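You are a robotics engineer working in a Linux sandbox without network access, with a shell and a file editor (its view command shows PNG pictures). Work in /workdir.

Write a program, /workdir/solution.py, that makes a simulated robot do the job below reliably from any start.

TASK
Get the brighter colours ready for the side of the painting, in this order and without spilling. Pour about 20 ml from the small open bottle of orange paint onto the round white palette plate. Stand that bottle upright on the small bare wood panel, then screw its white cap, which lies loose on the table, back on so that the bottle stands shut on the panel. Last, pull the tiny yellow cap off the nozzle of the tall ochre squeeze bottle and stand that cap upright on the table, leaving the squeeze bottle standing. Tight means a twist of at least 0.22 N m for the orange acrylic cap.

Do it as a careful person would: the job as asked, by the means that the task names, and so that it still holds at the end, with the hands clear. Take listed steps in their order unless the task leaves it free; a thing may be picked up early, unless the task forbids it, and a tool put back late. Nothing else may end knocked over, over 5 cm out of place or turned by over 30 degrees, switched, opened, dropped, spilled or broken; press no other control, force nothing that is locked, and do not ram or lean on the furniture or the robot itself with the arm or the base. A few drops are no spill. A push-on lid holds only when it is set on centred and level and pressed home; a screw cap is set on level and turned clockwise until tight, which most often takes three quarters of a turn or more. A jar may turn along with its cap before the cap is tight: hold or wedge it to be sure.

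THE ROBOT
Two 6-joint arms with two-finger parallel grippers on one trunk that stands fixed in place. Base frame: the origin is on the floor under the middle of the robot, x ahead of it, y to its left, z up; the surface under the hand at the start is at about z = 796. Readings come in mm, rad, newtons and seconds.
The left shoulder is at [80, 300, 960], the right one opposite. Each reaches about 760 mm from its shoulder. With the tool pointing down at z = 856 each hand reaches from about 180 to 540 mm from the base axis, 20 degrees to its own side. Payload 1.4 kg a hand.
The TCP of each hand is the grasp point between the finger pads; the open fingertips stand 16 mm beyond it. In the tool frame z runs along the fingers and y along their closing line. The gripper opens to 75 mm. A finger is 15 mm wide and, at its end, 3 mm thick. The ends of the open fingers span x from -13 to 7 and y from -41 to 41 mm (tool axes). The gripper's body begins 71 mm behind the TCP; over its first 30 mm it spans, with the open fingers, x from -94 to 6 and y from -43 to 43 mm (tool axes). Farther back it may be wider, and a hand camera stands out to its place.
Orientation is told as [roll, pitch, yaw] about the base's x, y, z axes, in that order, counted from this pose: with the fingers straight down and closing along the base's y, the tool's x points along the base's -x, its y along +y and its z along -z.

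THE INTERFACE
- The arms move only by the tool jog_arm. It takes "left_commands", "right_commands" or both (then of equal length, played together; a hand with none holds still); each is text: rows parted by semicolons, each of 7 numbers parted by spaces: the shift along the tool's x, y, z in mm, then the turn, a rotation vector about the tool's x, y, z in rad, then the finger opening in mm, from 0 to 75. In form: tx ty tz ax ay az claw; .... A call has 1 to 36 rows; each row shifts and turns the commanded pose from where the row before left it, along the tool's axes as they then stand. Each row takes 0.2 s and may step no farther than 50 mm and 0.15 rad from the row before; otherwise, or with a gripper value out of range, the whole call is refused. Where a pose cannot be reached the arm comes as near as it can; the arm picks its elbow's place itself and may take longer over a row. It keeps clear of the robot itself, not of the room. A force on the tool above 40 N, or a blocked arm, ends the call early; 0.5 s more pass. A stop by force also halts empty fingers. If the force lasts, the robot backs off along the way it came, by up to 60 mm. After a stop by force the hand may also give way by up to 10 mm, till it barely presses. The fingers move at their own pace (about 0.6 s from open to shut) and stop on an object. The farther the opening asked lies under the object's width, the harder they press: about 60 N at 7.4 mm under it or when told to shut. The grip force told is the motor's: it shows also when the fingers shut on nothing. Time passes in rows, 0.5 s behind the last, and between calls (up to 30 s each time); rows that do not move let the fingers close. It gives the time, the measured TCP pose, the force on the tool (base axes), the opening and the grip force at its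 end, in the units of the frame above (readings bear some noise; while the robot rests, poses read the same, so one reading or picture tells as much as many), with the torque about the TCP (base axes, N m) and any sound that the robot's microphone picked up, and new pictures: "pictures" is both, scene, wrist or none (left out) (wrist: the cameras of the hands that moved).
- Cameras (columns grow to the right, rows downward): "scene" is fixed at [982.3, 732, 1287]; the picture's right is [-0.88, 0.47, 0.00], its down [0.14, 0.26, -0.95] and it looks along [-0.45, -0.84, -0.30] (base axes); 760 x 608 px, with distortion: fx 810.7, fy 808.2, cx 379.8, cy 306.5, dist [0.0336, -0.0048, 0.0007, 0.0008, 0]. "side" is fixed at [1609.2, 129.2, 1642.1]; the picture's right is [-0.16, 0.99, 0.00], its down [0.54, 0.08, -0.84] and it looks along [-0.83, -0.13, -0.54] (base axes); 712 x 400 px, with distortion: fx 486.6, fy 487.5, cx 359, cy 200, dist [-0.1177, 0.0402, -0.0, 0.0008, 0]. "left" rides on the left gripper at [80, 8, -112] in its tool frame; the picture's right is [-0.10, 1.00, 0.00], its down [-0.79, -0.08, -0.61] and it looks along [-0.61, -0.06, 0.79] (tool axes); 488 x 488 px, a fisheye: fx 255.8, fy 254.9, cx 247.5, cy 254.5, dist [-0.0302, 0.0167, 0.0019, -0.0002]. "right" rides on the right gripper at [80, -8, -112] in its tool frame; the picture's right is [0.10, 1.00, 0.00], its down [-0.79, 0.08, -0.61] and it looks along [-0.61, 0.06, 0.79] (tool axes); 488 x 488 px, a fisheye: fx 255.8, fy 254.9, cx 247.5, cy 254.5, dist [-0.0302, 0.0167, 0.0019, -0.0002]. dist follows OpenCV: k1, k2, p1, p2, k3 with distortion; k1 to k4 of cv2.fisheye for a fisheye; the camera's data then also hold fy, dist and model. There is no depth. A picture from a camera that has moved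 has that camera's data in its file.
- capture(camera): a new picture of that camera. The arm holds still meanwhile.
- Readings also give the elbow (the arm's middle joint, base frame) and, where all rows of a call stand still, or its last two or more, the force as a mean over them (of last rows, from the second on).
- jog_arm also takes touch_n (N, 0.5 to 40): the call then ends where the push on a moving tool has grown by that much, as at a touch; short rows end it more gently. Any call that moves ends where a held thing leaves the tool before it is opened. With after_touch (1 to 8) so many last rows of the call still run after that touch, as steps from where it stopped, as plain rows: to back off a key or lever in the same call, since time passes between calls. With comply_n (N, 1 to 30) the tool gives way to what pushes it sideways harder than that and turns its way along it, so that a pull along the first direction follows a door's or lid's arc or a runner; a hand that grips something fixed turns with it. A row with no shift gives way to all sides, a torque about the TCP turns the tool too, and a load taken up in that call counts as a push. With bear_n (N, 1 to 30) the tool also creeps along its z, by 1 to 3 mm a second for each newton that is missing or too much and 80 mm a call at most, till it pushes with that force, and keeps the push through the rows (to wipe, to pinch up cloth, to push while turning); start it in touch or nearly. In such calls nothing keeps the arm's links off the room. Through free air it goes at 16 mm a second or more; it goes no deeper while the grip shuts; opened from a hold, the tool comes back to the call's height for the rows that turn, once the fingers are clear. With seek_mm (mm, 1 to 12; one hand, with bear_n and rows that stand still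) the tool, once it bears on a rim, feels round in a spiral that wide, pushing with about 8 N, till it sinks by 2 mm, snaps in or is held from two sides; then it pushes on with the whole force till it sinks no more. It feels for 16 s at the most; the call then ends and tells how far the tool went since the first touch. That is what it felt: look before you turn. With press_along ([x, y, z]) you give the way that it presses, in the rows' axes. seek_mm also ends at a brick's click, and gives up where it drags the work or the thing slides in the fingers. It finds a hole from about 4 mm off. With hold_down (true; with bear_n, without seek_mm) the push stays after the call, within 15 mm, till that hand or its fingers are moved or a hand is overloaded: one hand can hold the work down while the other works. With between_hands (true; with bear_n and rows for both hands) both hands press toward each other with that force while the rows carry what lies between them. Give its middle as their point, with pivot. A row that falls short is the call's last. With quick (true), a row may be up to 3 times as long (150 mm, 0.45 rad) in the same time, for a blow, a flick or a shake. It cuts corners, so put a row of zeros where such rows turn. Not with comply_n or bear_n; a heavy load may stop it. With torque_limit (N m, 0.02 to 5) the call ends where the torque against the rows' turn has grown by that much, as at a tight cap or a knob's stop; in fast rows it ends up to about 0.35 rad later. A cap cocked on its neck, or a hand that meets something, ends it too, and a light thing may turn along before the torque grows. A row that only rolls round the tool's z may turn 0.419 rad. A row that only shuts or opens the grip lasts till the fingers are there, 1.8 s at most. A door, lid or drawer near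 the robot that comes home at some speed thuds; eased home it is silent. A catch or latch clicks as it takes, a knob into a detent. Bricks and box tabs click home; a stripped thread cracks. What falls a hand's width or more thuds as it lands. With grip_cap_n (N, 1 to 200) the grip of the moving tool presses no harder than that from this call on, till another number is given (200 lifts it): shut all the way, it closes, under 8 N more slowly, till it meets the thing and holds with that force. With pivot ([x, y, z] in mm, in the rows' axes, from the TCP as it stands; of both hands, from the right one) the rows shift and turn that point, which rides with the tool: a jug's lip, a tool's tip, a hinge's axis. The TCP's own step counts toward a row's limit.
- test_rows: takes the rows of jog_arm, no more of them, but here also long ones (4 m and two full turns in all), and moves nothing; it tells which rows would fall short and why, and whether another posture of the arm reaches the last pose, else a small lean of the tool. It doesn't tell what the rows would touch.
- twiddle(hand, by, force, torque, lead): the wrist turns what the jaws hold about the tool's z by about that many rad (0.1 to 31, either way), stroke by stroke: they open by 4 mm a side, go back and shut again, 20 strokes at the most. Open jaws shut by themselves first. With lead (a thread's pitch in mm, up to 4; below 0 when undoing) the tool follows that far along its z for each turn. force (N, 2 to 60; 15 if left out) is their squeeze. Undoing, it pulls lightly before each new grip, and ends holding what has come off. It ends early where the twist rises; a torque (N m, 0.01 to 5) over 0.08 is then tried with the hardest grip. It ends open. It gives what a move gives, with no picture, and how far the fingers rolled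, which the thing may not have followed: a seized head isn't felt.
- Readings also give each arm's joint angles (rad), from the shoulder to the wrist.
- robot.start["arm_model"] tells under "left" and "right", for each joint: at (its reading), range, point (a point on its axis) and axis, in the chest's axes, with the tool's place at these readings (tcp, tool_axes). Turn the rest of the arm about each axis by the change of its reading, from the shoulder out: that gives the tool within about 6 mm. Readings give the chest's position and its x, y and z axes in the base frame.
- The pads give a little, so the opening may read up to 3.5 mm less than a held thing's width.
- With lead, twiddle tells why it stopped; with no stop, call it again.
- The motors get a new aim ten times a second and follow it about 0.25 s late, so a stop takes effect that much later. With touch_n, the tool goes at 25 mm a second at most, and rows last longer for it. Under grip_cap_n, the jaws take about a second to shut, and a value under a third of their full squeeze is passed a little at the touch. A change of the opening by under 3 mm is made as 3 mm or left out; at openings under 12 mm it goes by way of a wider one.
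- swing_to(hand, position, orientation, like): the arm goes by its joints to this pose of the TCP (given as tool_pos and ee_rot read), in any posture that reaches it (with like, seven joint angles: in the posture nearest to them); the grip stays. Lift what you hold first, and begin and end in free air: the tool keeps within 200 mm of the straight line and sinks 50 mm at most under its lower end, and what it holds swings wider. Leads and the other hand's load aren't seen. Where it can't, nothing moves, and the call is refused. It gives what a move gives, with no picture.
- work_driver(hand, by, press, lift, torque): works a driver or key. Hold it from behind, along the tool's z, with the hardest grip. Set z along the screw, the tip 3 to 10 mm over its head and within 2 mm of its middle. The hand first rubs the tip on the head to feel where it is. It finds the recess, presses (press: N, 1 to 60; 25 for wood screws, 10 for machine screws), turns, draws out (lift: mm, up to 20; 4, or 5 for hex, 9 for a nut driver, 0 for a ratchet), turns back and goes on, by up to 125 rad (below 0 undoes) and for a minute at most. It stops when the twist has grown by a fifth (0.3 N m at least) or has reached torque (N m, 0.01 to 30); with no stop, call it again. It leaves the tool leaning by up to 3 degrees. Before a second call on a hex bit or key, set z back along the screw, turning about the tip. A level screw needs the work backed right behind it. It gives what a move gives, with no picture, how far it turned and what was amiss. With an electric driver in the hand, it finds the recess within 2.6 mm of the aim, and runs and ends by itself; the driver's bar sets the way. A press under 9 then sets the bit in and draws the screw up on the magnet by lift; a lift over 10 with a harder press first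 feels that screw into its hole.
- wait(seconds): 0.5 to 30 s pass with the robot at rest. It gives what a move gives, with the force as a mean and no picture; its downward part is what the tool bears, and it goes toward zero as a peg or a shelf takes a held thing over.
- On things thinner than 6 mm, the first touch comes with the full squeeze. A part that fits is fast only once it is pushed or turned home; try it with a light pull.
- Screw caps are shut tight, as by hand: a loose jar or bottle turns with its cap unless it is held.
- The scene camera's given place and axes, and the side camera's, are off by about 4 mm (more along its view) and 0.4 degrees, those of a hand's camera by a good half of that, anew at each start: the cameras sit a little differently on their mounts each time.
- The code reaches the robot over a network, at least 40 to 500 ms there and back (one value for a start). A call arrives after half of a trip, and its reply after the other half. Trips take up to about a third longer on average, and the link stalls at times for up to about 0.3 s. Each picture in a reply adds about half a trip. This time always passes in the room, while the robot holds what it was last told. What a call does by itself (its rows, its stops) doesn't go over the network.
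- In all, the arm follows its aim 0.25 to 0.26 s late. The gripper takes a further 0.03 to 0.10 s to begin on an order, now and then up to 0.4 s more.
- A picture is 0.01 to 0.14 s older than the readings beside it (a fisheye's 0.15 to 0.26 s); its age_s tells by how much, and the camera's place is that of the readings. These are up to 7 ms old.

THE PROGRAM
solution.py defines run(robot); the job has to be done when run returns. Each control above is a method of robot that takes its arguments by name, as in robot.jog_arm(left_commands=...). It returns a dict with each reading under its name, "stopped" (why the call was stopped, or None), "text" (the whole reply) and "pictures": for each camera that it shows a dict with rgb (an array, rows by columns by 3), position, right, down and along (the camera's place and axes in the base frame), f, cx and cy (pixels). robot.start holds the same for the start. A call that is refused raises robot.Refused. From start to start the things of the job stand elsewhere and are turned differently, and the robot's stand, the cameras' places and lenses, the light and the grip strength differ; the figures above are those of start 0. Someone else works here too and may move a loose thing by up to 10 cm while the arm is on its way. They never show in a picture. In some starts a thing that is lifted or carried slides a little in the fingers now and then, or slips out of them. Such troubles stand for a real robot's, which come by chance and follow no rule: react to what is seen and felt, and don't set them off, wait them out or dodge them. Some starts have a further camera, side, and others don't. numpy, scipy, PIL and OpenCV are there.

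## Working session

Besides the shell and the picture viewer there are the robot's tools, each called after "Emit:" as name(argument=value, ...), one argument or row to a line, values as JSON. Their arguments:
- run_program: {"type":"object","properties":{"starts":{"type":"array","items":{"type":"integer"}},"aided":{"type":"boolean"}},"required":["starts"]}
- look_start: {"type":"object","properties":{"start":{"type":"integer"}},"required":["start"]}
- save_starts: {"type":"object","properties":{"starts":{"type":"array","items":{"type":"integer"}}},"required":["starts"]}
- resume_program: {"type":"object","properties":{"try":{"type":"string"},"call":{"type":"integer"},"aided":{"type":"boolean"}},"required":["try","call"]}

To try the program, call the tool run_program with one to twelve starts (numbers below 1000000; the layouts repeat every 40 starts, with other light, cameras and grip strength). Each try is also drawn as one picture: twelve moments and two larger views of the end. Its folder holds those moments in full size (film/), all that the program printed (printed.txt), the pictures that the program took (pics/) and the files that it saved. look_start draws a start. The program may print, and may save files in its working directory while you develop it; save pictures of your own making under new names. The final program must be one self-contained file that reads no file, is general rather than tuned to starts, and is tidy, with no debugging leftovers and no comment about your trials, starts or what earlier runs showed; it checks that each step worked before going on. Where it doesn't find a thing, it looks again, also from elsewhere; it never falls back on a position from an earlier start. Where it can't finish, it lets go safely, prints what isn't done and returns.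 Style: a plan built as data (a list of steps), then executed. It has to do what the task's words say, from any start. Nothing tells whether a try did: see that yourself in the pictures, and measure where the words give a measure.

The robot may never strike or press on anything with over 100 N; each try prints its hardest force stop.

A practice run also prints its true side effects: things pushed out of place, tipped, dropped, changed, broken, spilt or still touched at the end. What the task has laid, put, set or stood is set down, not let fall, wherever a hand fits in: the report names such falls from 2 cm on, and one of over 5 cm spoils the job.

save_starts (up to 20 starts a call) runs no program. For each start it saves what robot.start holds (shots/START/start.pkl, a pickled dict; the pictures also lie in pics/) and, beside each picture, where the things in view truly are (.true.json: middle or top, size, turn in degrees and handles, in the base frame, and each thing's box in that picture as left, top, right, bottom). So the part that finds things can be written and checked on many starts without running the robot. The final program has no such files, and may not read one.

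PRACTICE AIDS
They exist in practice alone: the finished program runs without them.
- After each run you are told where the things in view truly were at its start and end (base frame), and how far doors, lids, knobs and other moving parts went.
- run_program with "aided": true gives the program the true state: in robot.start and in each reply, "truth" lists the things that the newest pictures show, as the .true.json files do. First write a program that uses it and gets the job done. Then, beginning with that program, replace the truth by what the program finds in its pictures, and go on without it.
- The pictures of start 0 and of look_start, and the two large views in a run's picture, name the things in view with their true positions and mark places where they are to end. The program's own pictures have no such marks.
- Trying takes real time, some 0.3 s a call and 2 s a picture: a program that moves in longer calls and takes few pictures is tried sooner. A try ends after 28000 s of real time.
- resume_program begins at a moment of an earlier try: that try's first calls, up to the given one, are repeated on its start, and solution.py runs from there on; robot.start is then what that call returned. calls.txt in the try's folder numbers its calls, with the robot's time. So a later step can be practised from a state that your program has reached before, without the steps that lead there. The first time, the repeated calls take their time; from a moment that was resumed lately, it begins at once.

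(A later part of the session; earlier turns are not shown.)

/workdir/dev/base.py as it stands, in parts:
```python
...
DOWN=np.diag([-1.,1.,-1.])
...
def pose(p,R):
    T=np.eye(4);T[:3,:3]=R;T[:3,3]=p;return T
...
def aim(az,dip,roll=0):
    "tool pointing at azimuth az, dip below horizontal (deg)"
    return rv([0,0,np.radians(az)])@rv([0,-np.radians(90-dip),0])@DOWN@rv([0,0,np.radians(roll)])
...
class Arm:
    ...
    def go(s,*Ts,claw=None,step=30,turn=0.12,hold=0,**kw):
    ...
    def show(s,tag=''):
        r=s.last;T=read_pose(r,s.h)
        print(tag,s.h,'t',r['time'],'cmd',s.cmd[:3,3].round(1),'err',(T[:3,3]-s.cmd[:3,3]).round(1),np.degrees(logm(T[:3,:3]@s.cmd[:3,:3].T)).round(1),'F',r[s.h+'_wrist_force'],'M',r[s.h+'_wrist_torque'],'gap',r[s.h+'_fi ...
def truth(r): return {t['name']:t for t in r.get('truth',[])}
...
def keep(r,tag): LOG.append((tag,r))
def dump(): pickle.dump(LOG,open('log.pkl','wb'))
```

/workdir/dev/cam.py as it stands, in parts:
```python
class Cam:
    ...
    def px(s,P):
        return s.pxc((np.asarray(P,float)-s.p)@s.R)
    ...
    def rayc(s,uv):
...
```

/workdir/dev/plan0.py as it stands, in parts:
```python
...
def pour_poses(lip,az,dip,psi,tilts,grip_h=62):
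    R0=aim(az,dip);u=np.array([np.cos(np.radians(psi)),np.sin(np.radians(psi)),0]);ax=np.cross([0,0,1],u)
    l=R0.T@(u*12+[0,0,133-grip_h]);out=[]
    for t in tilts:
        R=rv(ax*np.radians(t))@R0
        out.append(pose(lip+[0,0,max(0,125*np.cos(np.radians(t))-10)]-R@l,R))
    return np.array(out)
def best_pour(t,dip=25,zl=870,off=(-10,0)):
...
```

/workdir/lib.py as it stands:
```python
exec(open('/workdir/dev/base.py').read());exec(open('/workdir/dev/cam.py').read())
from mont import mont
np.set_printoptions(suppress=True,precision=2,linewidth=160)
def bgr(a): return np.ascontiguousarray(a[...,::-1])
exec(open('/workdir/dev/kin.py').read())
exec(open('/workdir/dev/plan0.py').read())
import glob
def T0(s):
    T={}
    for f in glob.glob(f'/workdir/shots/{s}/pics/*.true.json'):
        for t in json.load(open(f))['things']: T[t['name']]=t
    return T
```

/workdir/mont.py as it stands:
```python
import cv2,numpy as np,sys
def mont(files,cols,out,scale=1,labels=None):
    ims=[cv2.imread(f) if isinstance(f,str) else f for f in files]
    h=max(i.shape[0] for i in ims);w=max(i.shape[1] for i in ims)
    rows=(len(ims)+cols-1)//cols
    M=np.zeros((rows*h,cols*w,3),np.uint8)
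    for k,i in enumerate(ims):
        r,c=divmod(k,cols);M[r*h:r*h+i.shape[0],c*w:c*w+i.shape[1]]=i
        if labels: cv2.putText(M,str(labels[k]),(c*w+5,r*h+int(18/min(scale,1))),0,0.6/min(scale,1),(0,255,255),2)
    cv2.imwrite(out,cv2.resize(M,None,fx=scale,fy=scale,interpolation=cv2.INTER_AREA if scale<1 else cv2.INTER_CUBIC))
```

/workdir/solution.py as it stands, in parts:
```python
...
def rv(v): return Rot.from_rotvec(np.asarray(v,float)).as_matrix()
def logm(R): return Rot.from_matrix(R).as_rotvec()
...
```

```bash
cd /workdir; python3 - <<'E'
from lib import *
for s in [0,1,5,6,9,12,17,24,25,32,33,37]:
    print(s,[np.round(best_pour(T0(s),d,z,(-40,10)),2) for d,z in [(10,880),(15,880),(20,880),(25,880)]])
E
cat > dev/e2.py <<'E'
def run(robot):
    t=truth(robot.start);print(t['orange acrylic bottle'],t['palette plate'])
    a=Arm(robot,'right');l=Arm(robot,'left')
    b=np.array(t['orange acrylic bottle']['centre']);c=np.array(t['palette plate']['centre'])
    dip=18;R=aim(30,dip);g=np.array([b[0],b[1],892]);h=np.array([np.cos(.52),np.sin(.52),0])
    a.go(pose([380,-280,960],DOWN),pose([400,-200,1050],aim(20,40)),pose(g-90*h+[0,0,60],R),pose(g-70*h,R),pictures='both');a.show();keep(a.last,'pre')
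    a.go(pose(g+5*h,R),step=10,pictures='both');a.show();keep(a.last,'at')
    a.go(a.cmd,claw=0,grip_cap_n=40,hold=6,pictures='both');a.show();keep(a.last,'grip')
    a.go(pose(g+[0,0,80],R),step=10,pictures='both');a.show();keep(a.last,'lift');print(truth(a.last)['orange acrylic bottle'])
    l.go(pose([400,300,1000],DOWN),pose([640,60,1040],aim(-35,55)),pictures='both');l.show();keep(l.last,'left')
    sc,az,psi,m=best_pour(t,dip,880,(-40,10));print(sc,az,psi,m)
    tilts=[0,20,40]+list(range(45,111,3))
    Ts=pour_poses(np.array([c[0]-40,c[1]+10,880]),az,dip,psi,tilts,75)
    a.go(pose([600,-60,1000],aim(10,dip)),Ts[0],step=15,turn=.06)
    n=0
    for ti,T in zip(tilts,Ts):
        r=a.go(T,turn=.06,pictures='both');keep(r,ti);keep(robot.capture(camera='left'),ti)
        tt=truth(r);print(ti,r['time'],{k:v for k,v in tt['orange acrylic bottle'].items() if k not in('name','size')},[k for k in tt if k not in t],[k for k in r if 'sound' in k])
    a.go(*Ts[::-3],Ts[0],pictures='both');keep(a.last,'back')
    print(truth(a.last)['palette plate'])
    dump()
E
cat dev/base.py dev/kin.py dev/plan0.py dev/e2.py > solution.py
```

```text
0 [array([  -5.  ,  -30.  , -120.  ,    0.27]), array([ -3.19, -10.  , -60.  ,   0.11]), array([ -0.28, -20.  , -70.  ,   0.27]), array([  5.09, -20.  , -70.  ,   0.03])]
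1 [array([ 24.68, -30.  , -90.  ,   0.14]), array([ 17.97, -30.  , -90.  ,   0.14]), array([  11.78,  -30.  , -100.  ,    0.11]), array([   2.19,  -20.  , -100.  ,    0.18])]
5 [array([ 14.37, -20.  , -90.  ,   0.19]), array([ 13.14, -20.  , -90.  ,   0.19]), array([  4.1 , -20.  , -90.  ,   0.02]), array([  1.97, -10.  , -90.  ,   0.01])]
6 [array([ 25.  , -40.  , -90.  ,   0.24]), array([  23.25,  -40.  , -100.  ,    0.13]), array([  21.27,  -40.  , -100.  ,    0.14]), array([  16.04,  -40.  , -100.  ,    0.1 ])]
9 [array([ 14.37, -20.  , -90.  ,   0.08]), array([  3.62, -10.  , -90.  ,   0.19]), array([ -0.71, -10.  , -90.  ,  -0.  ]), array([-11.03,  10.  , -90.  ,   0.03])]
12 [array([   4.25,  -20.  , -100.  ,    0.12]), array([  -5.  ,  -10.  , -100.  ,    0.24]), array([ -11.78,    0.  , -100.  ,    0.21]), array([-33.23,  20.  , 120.  ,  -0.07])]
17 [array([   4.25,  -20.  , -100.  ,    0.12]), array([  -5.  ,  -10.  , -100.  ,    0.24]), array([ -11.78,    0.  , -100.  ,    0.21]), array([-19.54,  20.  , 110.  ,   0.02])]
24 [array([14.27, 40.  , 60.  ,  0.22]), array([10.69, 40.  , 60.  ,  0.3 ]), array([ 4.39, 40.  , 60.  ,  0.38]), array([-0.74, 50.  , 70.  ,  0.27])]
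25 [array([  -5.  ,  -30.  , -120.  ,    0.27]), array([ -4.85,  50.  , -30.  ,   0.13]), array([ -5.  ,  50.  , 140.  ,   0.28]), array([ -2.11, -20.  , -70.  ,   0.03])]
32 [array([   4.25,  -20.  , -100.  ,    0.12]), array([  -5.  ,  -10.  , -100.  ,    0.24]), array([ -11.78,    0.  , -100.  ,    0.21]), array([-28.69,  10.  , 110.  ,   0.07])]
33 [array([  10.59,  -40.  , -110.  ,    0.08]), array([   3.62,  -40.  , -120.  ,    0.14]), array([ 6.24, 40.  , 90.  ,  0.4 ]), array([ 5.52, 40.  , 90.  ,  0.31])]
37 [array([  -2.54,  -30.  , -110.  ,   -0.01]), array([  -5.  ,  -20.  , -110.  ,    0.22]), array([ -11.78,  -10.  , -110.  ,    0.25]), array([-31.68,   0.  , -70.  ,   0.05])]
```

Emit:
run_program(
  starts=[1],
  aided=true,
)

```text
start 1: the program ran to its end; ended at 55 s after 57 calls; force stops 0; side effects: orange acrylic is still touched; picture: runs/004_start1/film.png
truly, at the start (base frame, mm): orange acrylic bottle middle [470.0, -20.0, 871.0], turned -90.0 degrees; palette plate middle [750.0, -152.0, 816.0], turned -90.0 degrees; bare wood panel middle [465.0, -189.0, 804.0], turned -162.0 degrees; yellow paint squeeze bottle middle [605.0, -262.0, 903.0], turned -90.0 degrees; orange acrylic cap middle [450.0, -310.0, 808.0], turned -90.0 degrees; green flat brush middle [402.0, 407.0, 810.0], turned 28.0 degrees; nozzle cap middle [605.0, -262.0, 1005.0], turned -90.0 degrees; taped painting middle [620.0, 208.0, 802.0], turned -92.0 degrees; paper towel roll middle [641.0, -363.0, 939.0], turned -90.0 degrees; roll's loose sheet middle [639.0, -398.0, 940.0], its own corners [[682.0, -357.0, 801.0], [586.0, -388.0, 800.0], [577.0, -379.0, 1076.0], [676.0, -346.0, 1078.0]], 7% lying open; black pencil middle [555.0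, 538.0, 804.0], turned 4.0 degrees; red tube plug middle [496.0, 596.0, 810.0], turned 12.0 degrees; clear brush guard middle [567.0, 582.0, 806.0], turned 13.0 degrees; gesso jar lid middle [438.0, 638.0, 829.0], turned -90.0 degrees; gesso jar middle [438.0, 638.0, 816.0], turned -90.0 degrees; brown pointed brush middle [573.0, 614.0, 808.0], turned -168.0 degrees
truly, at the end (base frame, mm): orange acrylic bottle middle [701.0, -153.0, 897.0], turned -122.0 degrees; palette plate middle [750.0, -152.0, 816.0], turned -90.0 degrees; bare wood panel middle [465.0, -189.0, 804.0], turned -162.0 degrees; yellow paint squeeze bottle middle [605.0, -262.0, 903.0], turned -90.0 degrees; nozzle cap middle [605.0, -262.0, 1005.0], turned -90.0 degrees; paper towel roll middle [641.0, -363.0, 939.0], turned -90.0 degrees; water pail middle [800.0, -348.0, 856.0], turned -90.0 degrees; taped painting middle [620.0, 208.0, 802.0], turned -92.0 degrees; black flat brush middle [772.0, -401.0, 902.0], turned 87.0 degrees; wide wash brush middle [795.0, -405.0, 901.0], turned 80.0 degrees; roll's loose sheet middle [639.0, -398.0, 940.0], its own corners [[682.0, -357.0, 801.0], [586.0, -388.0, 800.0], [577.0, -379.0, 1076.0], [676.0, -346.0, 1078.0]], 7% lying open; pail's wire loop middle [895.0, -343.0, 898.0], turned to -0.0 degrees (shut 0.0, open 85.0); green flat brush middle [402.0, 407.0, 810.0], turned 28.0 degrees; orange acrylic cap middle [450.0, -310.0, 808.0], turned -90.0 degrees; glue bottle cap middle [1000.0, -350.0, 929.0], turned -90.0 degrees; glue bottle middle [1000.0, -350.0, 867.0], turned -90.0 degrees
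truly, parts that move: pail's wire loop turns from 0 (shut) to 85 (open) degrees: -0 at the start, -0 to -0 on the way, -0 at the end
glue bottle cap', 'glue bottle'] []
78 38.4 {'centre': [683.0, -218.0, 881.0], 'yaw': -152.0, 'tilt': 78, 'foot_top_z': [839.0, 922.0]} ['water pail', 'black flat brush', 'wide wash brush', "pail's wire loop", 'glue bottle cap', 'glue bottle'] []
81 39.5 {'centre': [683.0, -219.0, 879.0], 'yaw': -160.0, 'tilt': 81, 'foot_top_z': [841.0, 916.0]} ['water pail', 'black flat brush', 'wide wash brush', "pail's wire loop", 'glue bottle', 'glue bottle cap'] []
84 40.6 {'centre': [684.0, -218.0, 875.0], 'yaw': -171.0, 'tilt': 84, 'foot_top_z': [840.0, 910.0]} ['water pail', 'black flat brush', 'wide wash brush', "pail's wire loop", 'glue bottle', 'glue bottle cap'] []
87 41.7 {'centre': [685.0, -219.0, 880.0], 'yaw': 176.0, 'tilt': 87, 'foot_top_z': [848.0, 911.0]} ['water pail', 'black flat brush', 'wide wash brush', "pail's wire loop", 'glue bottle', 'glue bottle cap'] []
90 42.8 {'centre': [686.0, -218.0, 884.0], 'yaw': 163.0, 'tilt': 90, 'foot_top_z': [855.0, 912.0]} ['water pail', 'black flat brush', 'wide wash brush', "pail's wire loop", 'glue bottle', 'glue bottle cap'] []
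93 44.1 {'centre': [687.0, -217.0, 890.0], 'yaw': 147.0, 'tilt': 93, 'foot_top_z': [858.0, 922.0]} ['water pail', 'black flat brush', 'wide wash brush', "pail's wire loop", 'glue bottle cap', 'glue bottle'] []
96 45.1 {'centre': [688.0, -217.0, 895.0], 'yaw': 135.0, 'tilt': 96, 'foot_top_z': [860.0, 930.0]} ['water pail', 'black flat brush', 'wide wash brush', "pail's wire loop", 'glue bottle cap', 'glue bottle'] []
99 46.2 {'centre': [689.0, -215.0, 902.0], 'yaw': 125.0, 'tilt': 99, 'foot_top_z': [863.0, 941.0]} ['water pail', 'black flat brush', 'wide wash brush', "pail's wire loop", 'glue bottle cap', 'glue bottle'] []
102 47.3 {'centre': [689.0, -214.0, 905.0], 'yaw': 117.0, 'tilt': 102, 'foot_top_z': [863.0, 948.0]} ['water pail', 'black flat brush', 'wide wash brush', "pail's wire loop", 'glue bottle cap', 'glue bottle'] []
105 48.4 {'centre': [690.0, -213.0, 910.0], 'yaw': 111.0, 'tilt': 106, 'foot_top_z': [865.0, 955.0]} ['water pail', 'black flat brush', 'wide wash brush', "pail's wire loop", 'glue bottle cap', 'glue bottle'] []
108 49.7 {'centre': [692.0, -211.0, 916.0], 'yaw': 107.0, 'tilt': 108, 'foot_top_z': [868.0, 964.0]} ['water pail', 'black flat brush', 'wide wash brush', "pail's wire loop", 'glue bottle cap', 'glue bottle'] []
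{'name': 'palette plate', 'centre': [750.0, -152.0, 816.0], 'size': [244.0, 240.0, 26.0], 'yaw': -90.0, 'tilt': 2, 'foot_top_z': [799.0, 833.0]}
```

```bash
cd /workdir; cut -c1-200 runs/004_start1/printed.txt | head -14; python3 - <<'E'
from lib import *
L=pickle.load(open('runs/004_start1/log.pkl','rb'))
ims=[];lab=[]
for tag,r in L:
    if tag in ('at','grip','lift',0,40,60,75,90,99,108,'back'):
        for k,p in r['pictures'].items():
            im=bgr(p['rgb'])
            if k=='scene': im=im[120:608,50:538]
            if tag in('at','grip','lift',0,40) and k=='left':continue
            if tag in('at',0,40,60) and k=='scene':continue
            if tag in(0,40,60) and k=='right':continue
            ims.append(im);lab.append(tag)
mont(ims,6,'v/a.png',0.66,lab)
E
```

```text
{'name': 'orange acrylic bottle', 'centre': [470.0, -20.0, 871.0], 'size': [48.0, 48.0, 133.0], 'yaw': -90.0, 'tilt': 0, 'foot_top_z': [805.0, 938.0]} {'name': 'palette plate', 'centre': [750.0, -152.
 right t 4.6 cmd [409.3 -54.8 892. ] err [-1.4  2.7  2.4] [ 0.4 -0.1  0. ] F [-1.7, -0.2, 3.5] M [-0.05, 0.09, -0.05] gap 75.1 0.1 q [0.665, 0.197, 0.0, 2.592, -0.906, 1.703, 0.049]
 right t 6.9 cmd [474.3 -17.5 892. ] err [-2.7  0.5  2.4] [ 0.7 -0.3 -0.2] F [-5.6, -3.4, 2.6] M [0.05, -0.04, -0.06] gap 75.1 0.0 q [0.634, 0.403, 0.0, 2.288, -0.815, 1.677, 0.042]
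 right t 9.9 cmd [474.3 -17.5 892. ] err [-2.5  1.6  2. ] [0.4 0.  0.1] F [-2.6, -1.2, 0.8] M [0.04, 0.04, -0.03] gap 47.5 35.3 q [0.635, 0.403, 0.0, 2.283, -0.801, 1.674, 0.04]
 right t 12.4 cmd [470. -20. 972.] err [ -9.3  -4.1 -25.3] [-2.1  3.5  0.1] F [0.3, 0.6, -4.9] M [0.08, -0.04, -0.03] gap 47.5 35.2 q [0.634, 0.197, 0.0, 2.206, -0.447, 1.672, 0.04]
{'name': 'orange acrylic bottle', 'centre': [458.0, -28.0, 923.0], 'size': [48.0, 48.0, 133.0], 'yaw': -90.0, 'tilt': 5, 'foot_top_z': [854.0, 992.0]}
 left t 15.1 cmd [ 640.   60. 1040.] err [-135.3  135.8  -21.3] [ 5.6 18.  19.1] F [-6.8, 1.6, -4.3] M [0.01, -0.03, 0.04] gap 75.1 0.0 q [0.213, 0.789, 0.0, 0.546, 1.522, 1.513, -0.038]
12.3366865257384 0 70 0.23120893269867154
0 21.0 {'centre': [693.0, -154.0, 896.0], 'yaw': -122.0, 'tilt': 4, 'foot_top_z': [827.0, 964.0]} ['water pail', 'black flat brush', 'wide wash brush', "pail's wire loop", 'glue bottle cap', 'glue bot
20 23.1 {'centre': [687.0, -183.0, 901.0], 'yaw': -122.0, 'tilt': 22, 'foot_top_z': [830.0, 973.0]} ['water pail', 'black flat brush', 'wide wash brush', "pail's wire loop", 'glue bottle cap', 'glue b
40 25.1 {'centre': [683.0, -202.0, 900.0], 'yaw': -124.0, 'tilt': 41, 'foot_top_z': [831.0, 968.0]} ['water pail', 'black flat brush', 'wide wash brush', "pail's wire loop", 'glue bottle cap', 'glue b
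45 26.4 {'centre': [683.0, -205.0, 899.0], 'yaw': -125.0, 'tilt': 46, 'foot_top_z': [833.0, 965.0]} ['water pail', 'black flat brush', 'wide wash brush', "pail's wire loop", 'glue bottle cap', 'glue b
48 27.5 {'centre': [682.0, -207.0, 896.0], 'yaw': -126.0, 'tilt': 49, 'foot_top_z': [831.0, 961.0]} ['water pail', 'black flat brush', 'wide wash brush', "pail's wire loop", 'glue bottle cap', 'glue b
51 28.6 {'centre': [682.0, -208.0, 897.0], 'yaw': -127.0, 'tilt': 52, 'foot_top_z': [834.0, 960.0]} ['water pail', 'black flat brush', 'wide wash brush', "pail's wire loop", 'glue bottle cap', 'glue b
```

View /workdir/v/a.png

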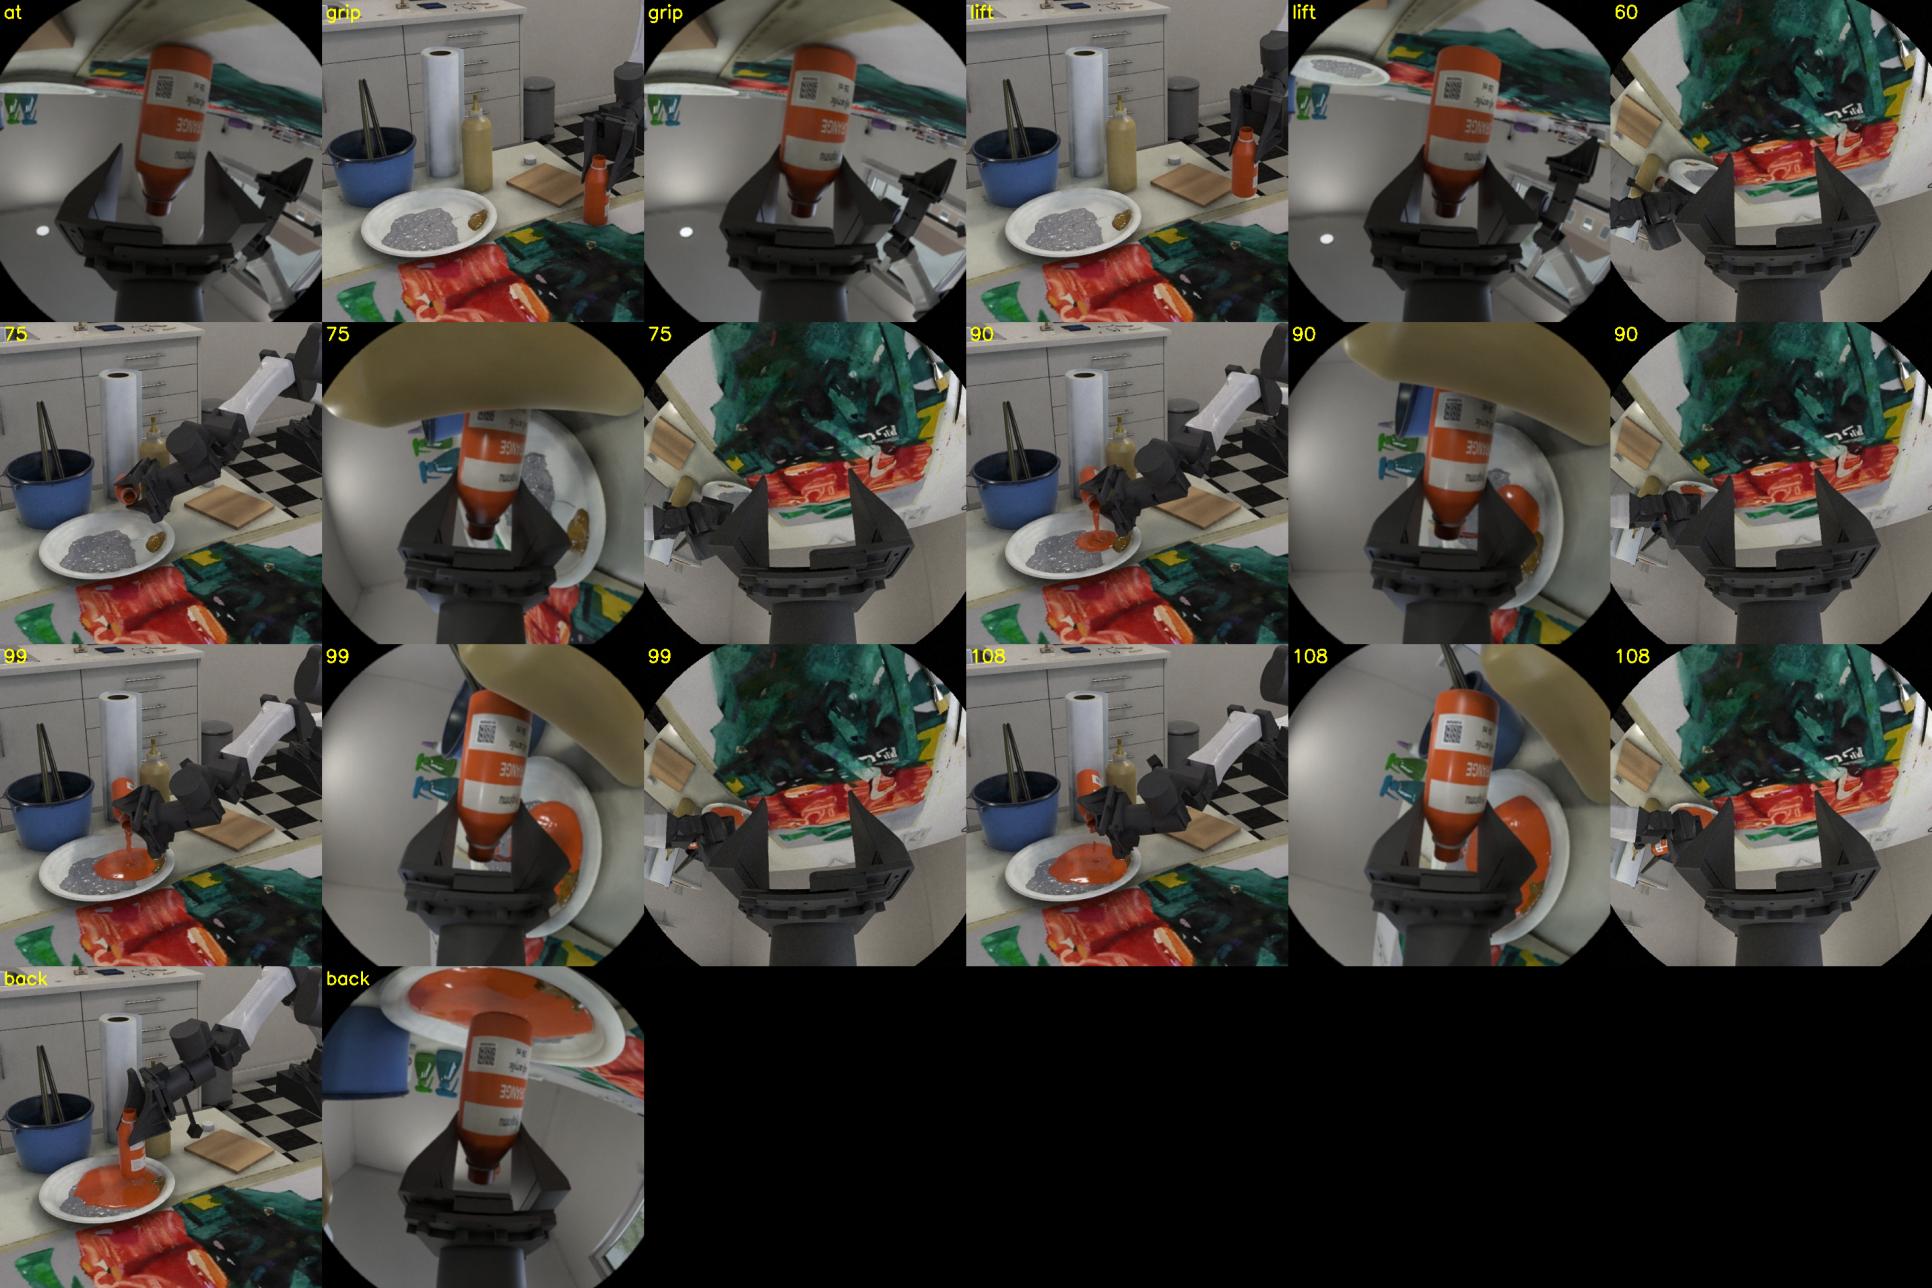

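```bash
cd /workdir; python3 - <<'E'
from lib import *
L=pickle.load(open('runs/004_start1/log.pkl','rb'))
ims=[];lab=[]
for tag,r in L:
    if 'scene' in r['pictures'] and (tag=='back' or (not isinstance(tag,str) and tag>=78)):
        im=bgr(r['pictures']['scene']['rgb'])[330:520,100:330]
        ims.append(im);lab.append(f"{tag} t{r['time']}")
mont(ims,4,'v/a.png',2,lab)
E
```

```text
(no output)
```

View /workdir/v/a.png

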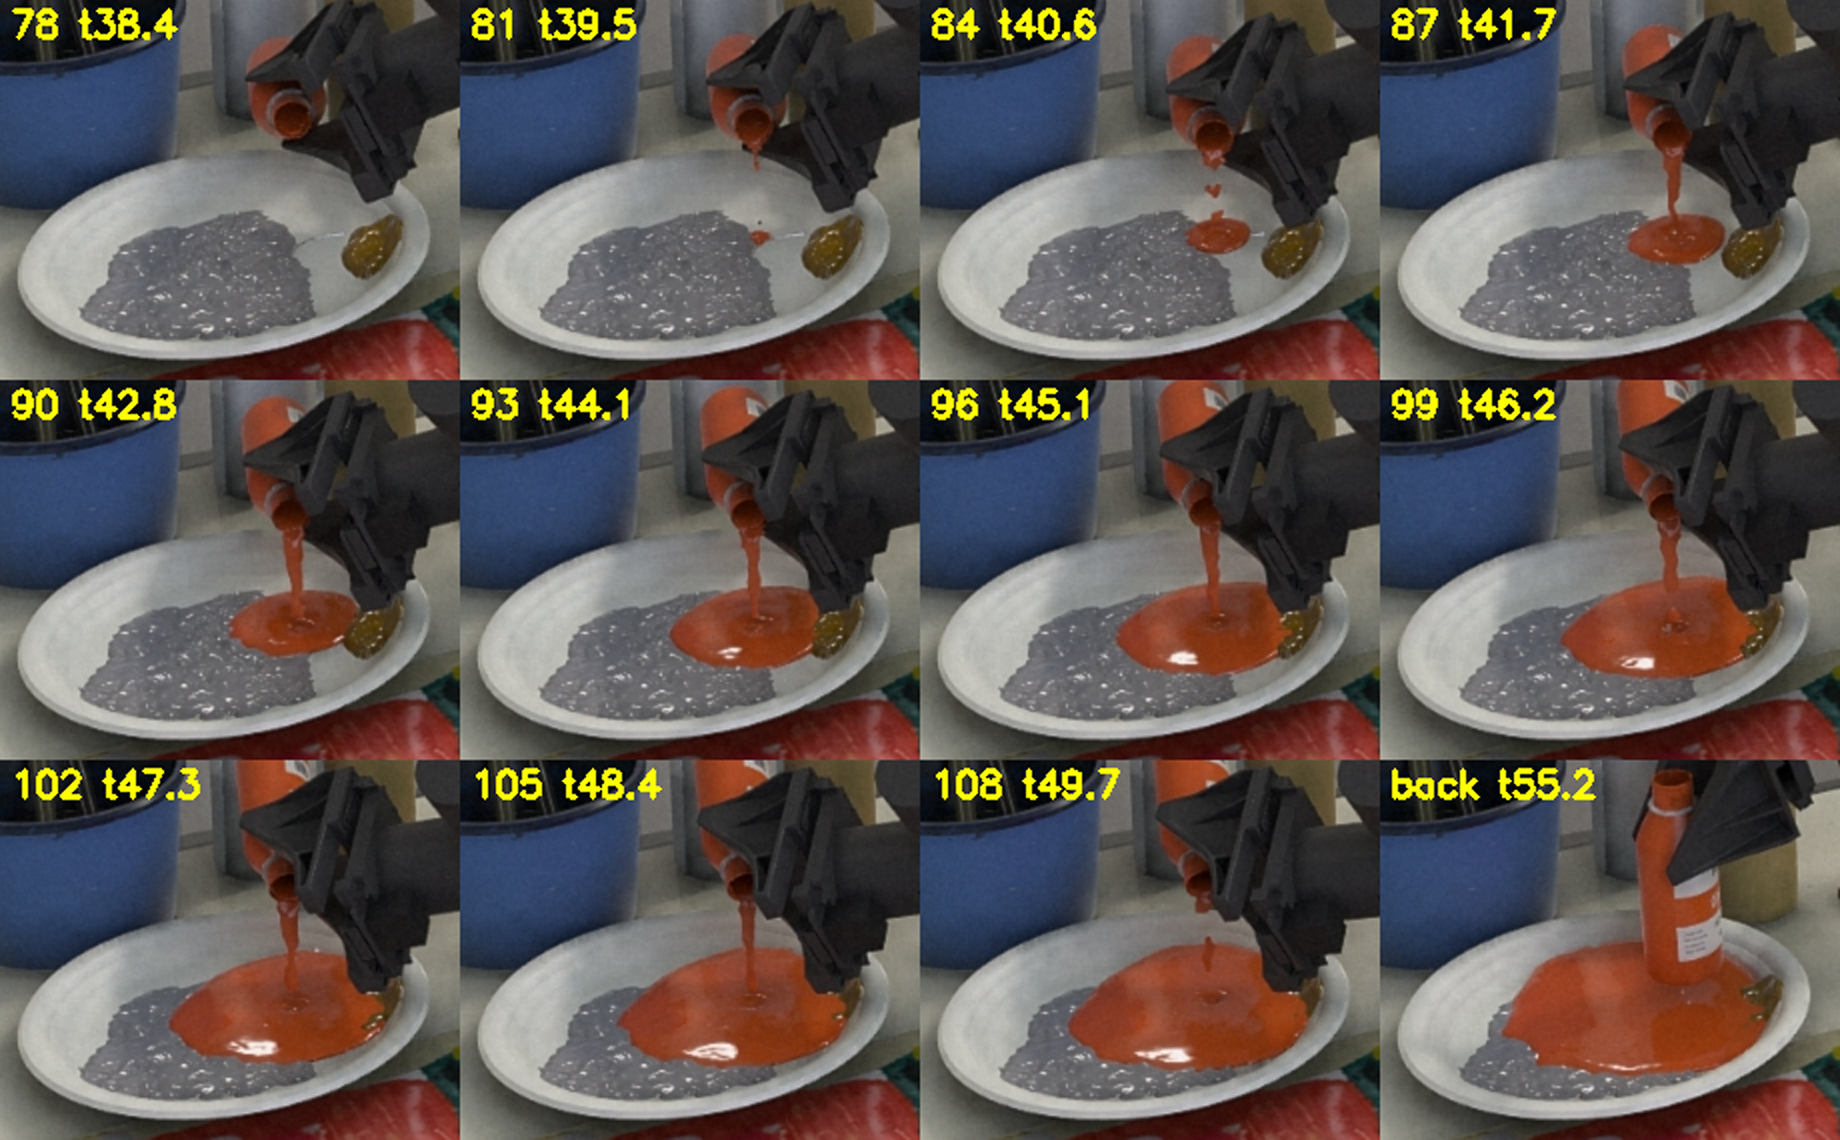

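```bash
cd /workdir; cat > dev/e3.py <<'E'
def run(robot):
    t=truth(robot.start)
    a=Arm(robot,'right');l=Arm(robot,'left')
    b=np.array(t['orange acrylic bottle']['centre']);c=np.array(t['palette plate']['centre'])
    dip=18;R=aim(30,dip);g=np.array([b[0],b[1],885]);h=np.array([np.cos(.52),np.sin(.52),0])
    a.go(pose([380,-280,960],DOWN),pose([400,-200,1050],aim(20,40)),pose(g-90*h+[0,0,60],R),pose(g-70*h,R))
    a.go(pose(g+5*h,R),step=10)
    a.go(a.cmd,claw=0,grip_cap_n=40,hold=6)
    a.go(pose(g+[0,0,100],R),step=10)
    tilts=[0,20,40,50,60]+list(range(70,90,2))
    Ts=pour_poses(np.array([640,90,905]),30,dip,110,tilts,68)
    a.go(Ts[0],step=15,turn=.06)
    for ti,T in zip(tilts,Ts):
        r=a.go(T,turn=.06,hold=8 if ti>65 else 0,pictures='scene' if ti>65 else None);keep(r,ti)
        tt=truth(r);print(ti,r['time'],tt['orange acrylic bottle']['tilt'],end='; ')
    a.go(*Ts[::-3],Ts[0],pictures='both');keep(a.last,'back')
    for i in range(3):
        robot.wait(seconds=5);keep(robot.capture(camera='scene'),'w')
    dump()
E
cat dev/base.py dev/kin.py dev/plan0.py dev/e3.py > solution.py
```

```text
(no output)
```

Emit:
run_program(
  starts=[1],
  aided=true,
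)

```text
start 1: the program ran to its end; ended at 69 s after 27 calls; force stops 0; side effects: spilled 46 ml or g; orange acrylic is still touched; something was spilt; picture: runs/005_start1/film.png
truly, at the start (base frame, mm): orange acrylic bottle middle [470.0, -20.0, 871.0], turned -90.0 degrees; palette plate middle [750.0, -152.0, 816.0], turned -90.0 degrees; bare wood panel middle [465.0, -189.0, 804.0], turned -162.0 degrees; yellow paint squeeze bottle middle [605.0, -262.0, 903.0], turned -90.0 degrees; orange acrylic cap middle [450.0, -310.0, 808.0], turned -90.0 degrees; green flat brush middle [402.0, 407.0, 810.0], turned 28.0 degrees; nozzle cap middle [605.0, -262.0, 1005.0], turned -90.0 degrees; taped painting middle [620.0, 208.0, 802.0], turned -92.0 degrees; paper towel roll middle [641.0, -363.0, 939.0], turned -90.0 degrees; roll's loose sheet middle [639.0, -398.0, 940.0], its own corners [[682.0, -357.0, 801.0], [586.0, -388.0, 800.0], [577.0, -379.0, 1076.0], [676.0, -346.0, 1078.0]], 7% lying open; black pencil middle [555.0, 538.0, 804.0], turned 4.0 degrees; red tube plug middle [496.0, 596.0, 810.0], turned 12.0 degrees; clear brush guard middle [567.0, 582.0, 806.0], turned 13.0 degrees; gesso jar lid middle [438.0, 638.0, 829.0], turned -90.0 degrees; gesso jar middle [438.0, 638.0, 816.0], turned -90.0 degrees; brown pointed brush middle [573.0, 614.0, 808.0], turned -168.0 degrees
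truly, at the end (base frame, mm): orange acrylic bottle middle [637.0, 76.0, 907.0], turned -90.0 degrees; palette plate middle [750.0, -152.0, 816.0], turned -90.0 degrees; bare wood panel middle [465.0, -189.0, 804.0], turned -162.0 degrees; yellow paint squeeze bottle middle [605.0, -262.0, 903.0], turned -90.0 degrees; green flat brush middle [402.0, 407.0, 810.0], turned 28.0 degrees; taped painting middle [620.0, 208.0, 802.0], turned -92.0 degrees; black pencil middle [555.0, 538.0, 804.0], turned 4.0 degrees; red tube plug middle [496.0, 596.0, 810.0], turned 12.0 degrees; clear brush guard middle [567.0, 582.0, 806.0], turned 13.0 degrees; gesso jar lid middle [438.0, 638.0, 829.0], turned -90.0 degrees; gesso jar middle [438.0, 638.0, 816.0], turned -90.0 degrees; nozzle cap middle [605.0, -262.0, 1005.0], turned -90.0 degrees; brown pointed brush middle [573.0, 614.0, 808.0], turned -168.0 degrees; clear brush tube middle [571.0, 613.0, 810.0], turned 12.0 degrees; pink eraser middle [525.0, 654.0, 806.0], turned -76.0 degrees; paper towel roll middle [641.0, -363.0, 939.0], turned -90.0 degrees
0 16.7 4; 20 18.5 21; 40 20.3 40; 50 21.6 50; 60 22.8 60; 70 25.6 70; 72 28.1 72; 74 30.6 74; 76 33.0 77; 78 35.5 79; 80 38.0 81; 82 40.4 83; 84 42.9 85; 86 45.4 87; 88 47.8 89;
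```

```bash
cd /workdir; python3 - <<'E'
from lib import *
L=pickle.load(open('runs/005_start1/log.pkl','rb'))
ims=[];lab=[]
for tag,r in L:
    if 'scene' in r['pictures'] and (isinstance(tag,str) or tag>=74):
        im=bgr(r['pictures']['scene']['rgb'])[440:608,280:560]
        ims.append(im);lab.append(f"{tag} t{r.get('time')}")
mont(ims,4,'v/a.png',1.5,lab)
E
```

```text
(no output)
```

View /workdir/v/a.png

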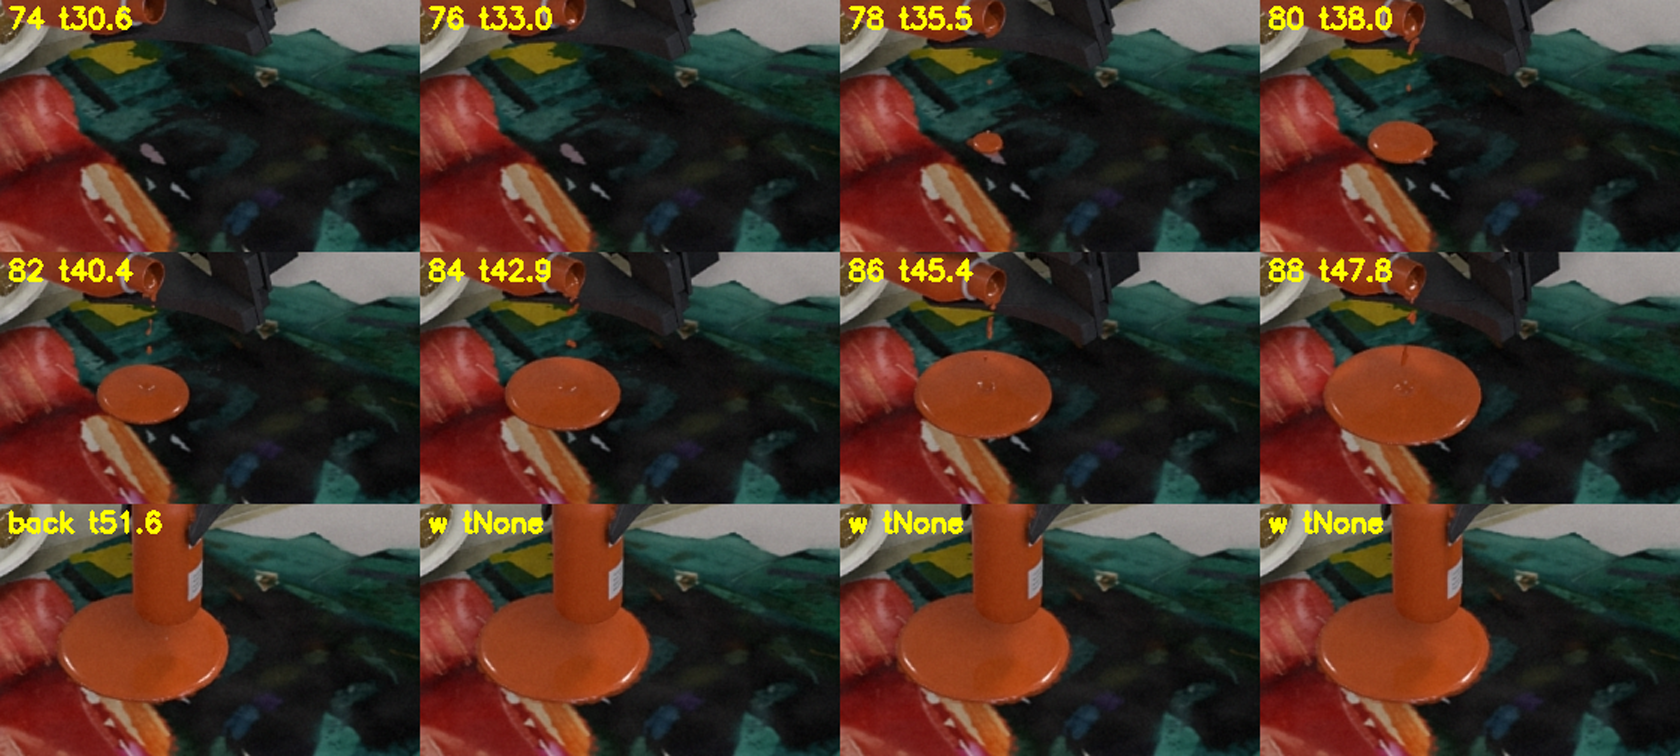

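```bash
cd /workdir
cat > dev/vis.py <<'E'
def unit(v):
    v=np.asarray(v,float);return v/(np.linalg.norm(v,axis=-1,keepdims=True)+1e-12)
UP=np.array([0,0,1.])
def sample(img,uv):
    sh=uv.shape[:-1];m=uv.reshape(-1,2).astype(np.float32);n=len(m)
    m=np.vstack([m,np.zeros((-n%1000,2),np.float32)]).reshape(-1,1000,2)
    o=cv2.remap(img,m,None,cv2.INTER_LINEAR,borderMode=cv2.BORDER_REPLICATE)
    return o.reshape((-1,)+img.shape[2:])[:n].reshape(sh+img.shape[2:])
def segments(cam,mask=None):
    g=cv2.cvtColor(cam.rgb,cv2.COLOR_RGB2GRAY).astype(np.float32)
    g=np.clip(g*230/np.percentile(g,98),0,255).astype(np.uint8)
    L=cv2.createLineSegmentDetector(cv2.LSD_REFINE_STD,0.8,0.6,1.0).detect(g)[0].reshape(-1,2,2).astype(float)
    ln=np.linalg.norm(L[:,0]-L[:,1],axis=1);ok=ln>9
    if cam.fish:
        ok&=np.linalg.norm((L.mean(1)-cam.c)/cam.f,axis=1)<1.02
        m=L.mean(1);ok&=~((m[:,1]>195)&(np.abs(m[:,0]-247)<np.interp(m[:,1],[195,320,400,430],[95,170,150,85])))
    L,ln=L[ok],ln[ok];a,b=cam.rayc(L[:,0]),cam.rayc(L[:,1])
    return L,ln,unit(np.cross(a,b)),unit(a+b)
def manhattan(cam,R0,yaw=0.,span=8,prior=None):
    L,ln,n,mid=segments(cam)
    A=rv([0,0,yaw])
    def res(R):
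        d=A.T@R;dd=d.T if False else (R.T@A)
        return (n@dd)/np.maximum(np.sqrt(1-(mid@dd)**2),.2)
    g=np.radians(np.arange(-span,span+.1,1.));G=np.stack(np.meshgrid(g,g,g),-1).reshape(-1,3)
    G=G[np.linalg.norm(G,axis=1)<=np.radians(span)+1e-6]
    Rs=rv(G)@R0;dd=Rs.transpose(0,2,1)@A
    s0=np.maximum(np.sqrt(1-(mid@R0.T@A)**2),.2)
    e=(np.abs(n@dd)/s0).min(-1);sig=np.hypot(0.012,0.3/ln)
    sc=(np.exp(-.5*(e/sig)**2)*np.minimum(ln,60)).sum(1)
    R=Rs[sc.argmax()]
    for it in range(15):
        sig=np.hypot(0.006 if it<5 else 0.003,0.25/ln)
        r=res(R);k=np.abs(r).argmin(1);i=np.arange(len(k));r=r[i,k]
        D=A.T[k];s=np.maximum(np.sqrt(1-((mid@R.T)*D).sum(1)**2),.2)
        J=np.cross(n@R.T,D)/s[:,None];w=1/(1+(r/sig/2)**2)**2/sig**2
        H=J.T@(J*w[:,None])+np.eye(3)/0.1**2
        R=rv(-np.linalg.solve(H,J.T@(w*r)))@R
    return R,H,(L,k,np.abs(r)<2.5*sig)
E
echo "exec(open('/workdir/dev/vis.py').read())" >> lib.py
python3 - <<'E'
from lib import *
L=pickle.load(open('runs/003_start32/log.pkl','rb'))
ims=[]
for tag,r in L:
    for h in ['right','left']:
        if h in r['pictures']:
            c=Cam(r['pictures'][h]);im=bgr(c.rgb)
            R,H,(S,k,ok)=manhattan(c,c.R)
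            print(h,np.degrees(logm(R@c.R.T)),np.degrees(np.sqrt(np.diag(np.linalg.inv(H)))),ok.sum(),len(ok));c.R=R
            for s,kk,o in zip(S,k,ok):
                if o: cv2.line(im,tuple(s[0].astype(int)),tuple(s[1].astype(int)),[(0,0,255),(0,255,0),(255,0,0)][kk],1)
            for t in r['truth']:
                if 'size' in t and 'paint' not in t['name'][-8:]:
                    for z in t['foot_top_z']:
                        u=c.px([*t['centre'][:2],z]);cv2.circle(im,tuple(int(v) for v in u),2,(255,0,255),-1)
            ims.append(im)
mont(ims[:8]+ims[8:10],5,'v/a.png',0.8)
for s in range(0,40,4):
    r=pickle.load(open(f'shots/{s}/start.pkl','rb'));o=[]
    for h in ['scene','side','right']:
        c=Cam(r['pictures'][h]);R,H,_=manhattan(c,c.R);o.append(np.degrees(logm(R@c.R.T)))
    print(s,*o)
E
```

```text
right [-3.03  1.27  5.29] [0.13 0.09 0.06] 181 361
right [-6.15  1.91  2.99] [0.11 0.14 0.11] 142 390
right [-3.99 -0.21  1.98] [0.11 0.08 0.09] 140 457
right [-5.31 -1.06  1.48] [0.1  0.08 0.1 ] 137 398
right [-4.77 -1.98  2.89] [0.12 0.15 0.13] 96 353
right [-5.75  0.94  2.27] [0.08 0.16 0.06] 113 281
right [-2.53  1.62  6.4 ] [0.1  0.11 0.08] 122 339
right [-2.4   1.51  5.3 ] [0.08 0.08 0.08] 147 328
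left [1.02 2.01 0.66] [0.1  0.12 0.13] 97 408
left [1.   2.23 1.69] [0.09 0.09 0.14] 90 309
left [1.12 2.12 1.79] [0.07 0.08 0.11] 77 310
0 [-0.27  0.29 -0.13] [-0.13  0.16 -0.01] [ 0.25 -1.36  4.27]
4 [0.24 0.21 0.2 ] [-0.11  0.03  0.61] [ 1.15 -2.36 -0.62]
8 [ 0.22 -0.07 -0.15] [ 0.66 -0.04  0.15] [-4.36 -2.95  1.32]
12 [-0.26  0.2   1.1 ] [0.2  0.09 0.52] [-1.66  0.81  3.83]
16 [-0.01  0.37 -0.07] [-0.09  0.6   0.62] [-1.11 -1.95  1.27]
20 [-0.    0.19 -0.05] [-0.15  0.11  0.24] [-1.01 -0.96  1.92]
24 [-0.26  0.7   0.23] [-0.12 -0.23  0.08] [ 1.14 -0.14 -2.36]
28 [ 0.03  0.03 -0.21] [-0.17  0.    0.04] [-1.18  2.83  1.57]
32 [-0.87  1.44  1.88] [-0.17 -0.29 -0.08] [-3.17  1.52  5.21]
36 [-0.22 -0.08  0.88] [-0.56 -0.37  0.58] [-2.9  -3.02  2.17]
```

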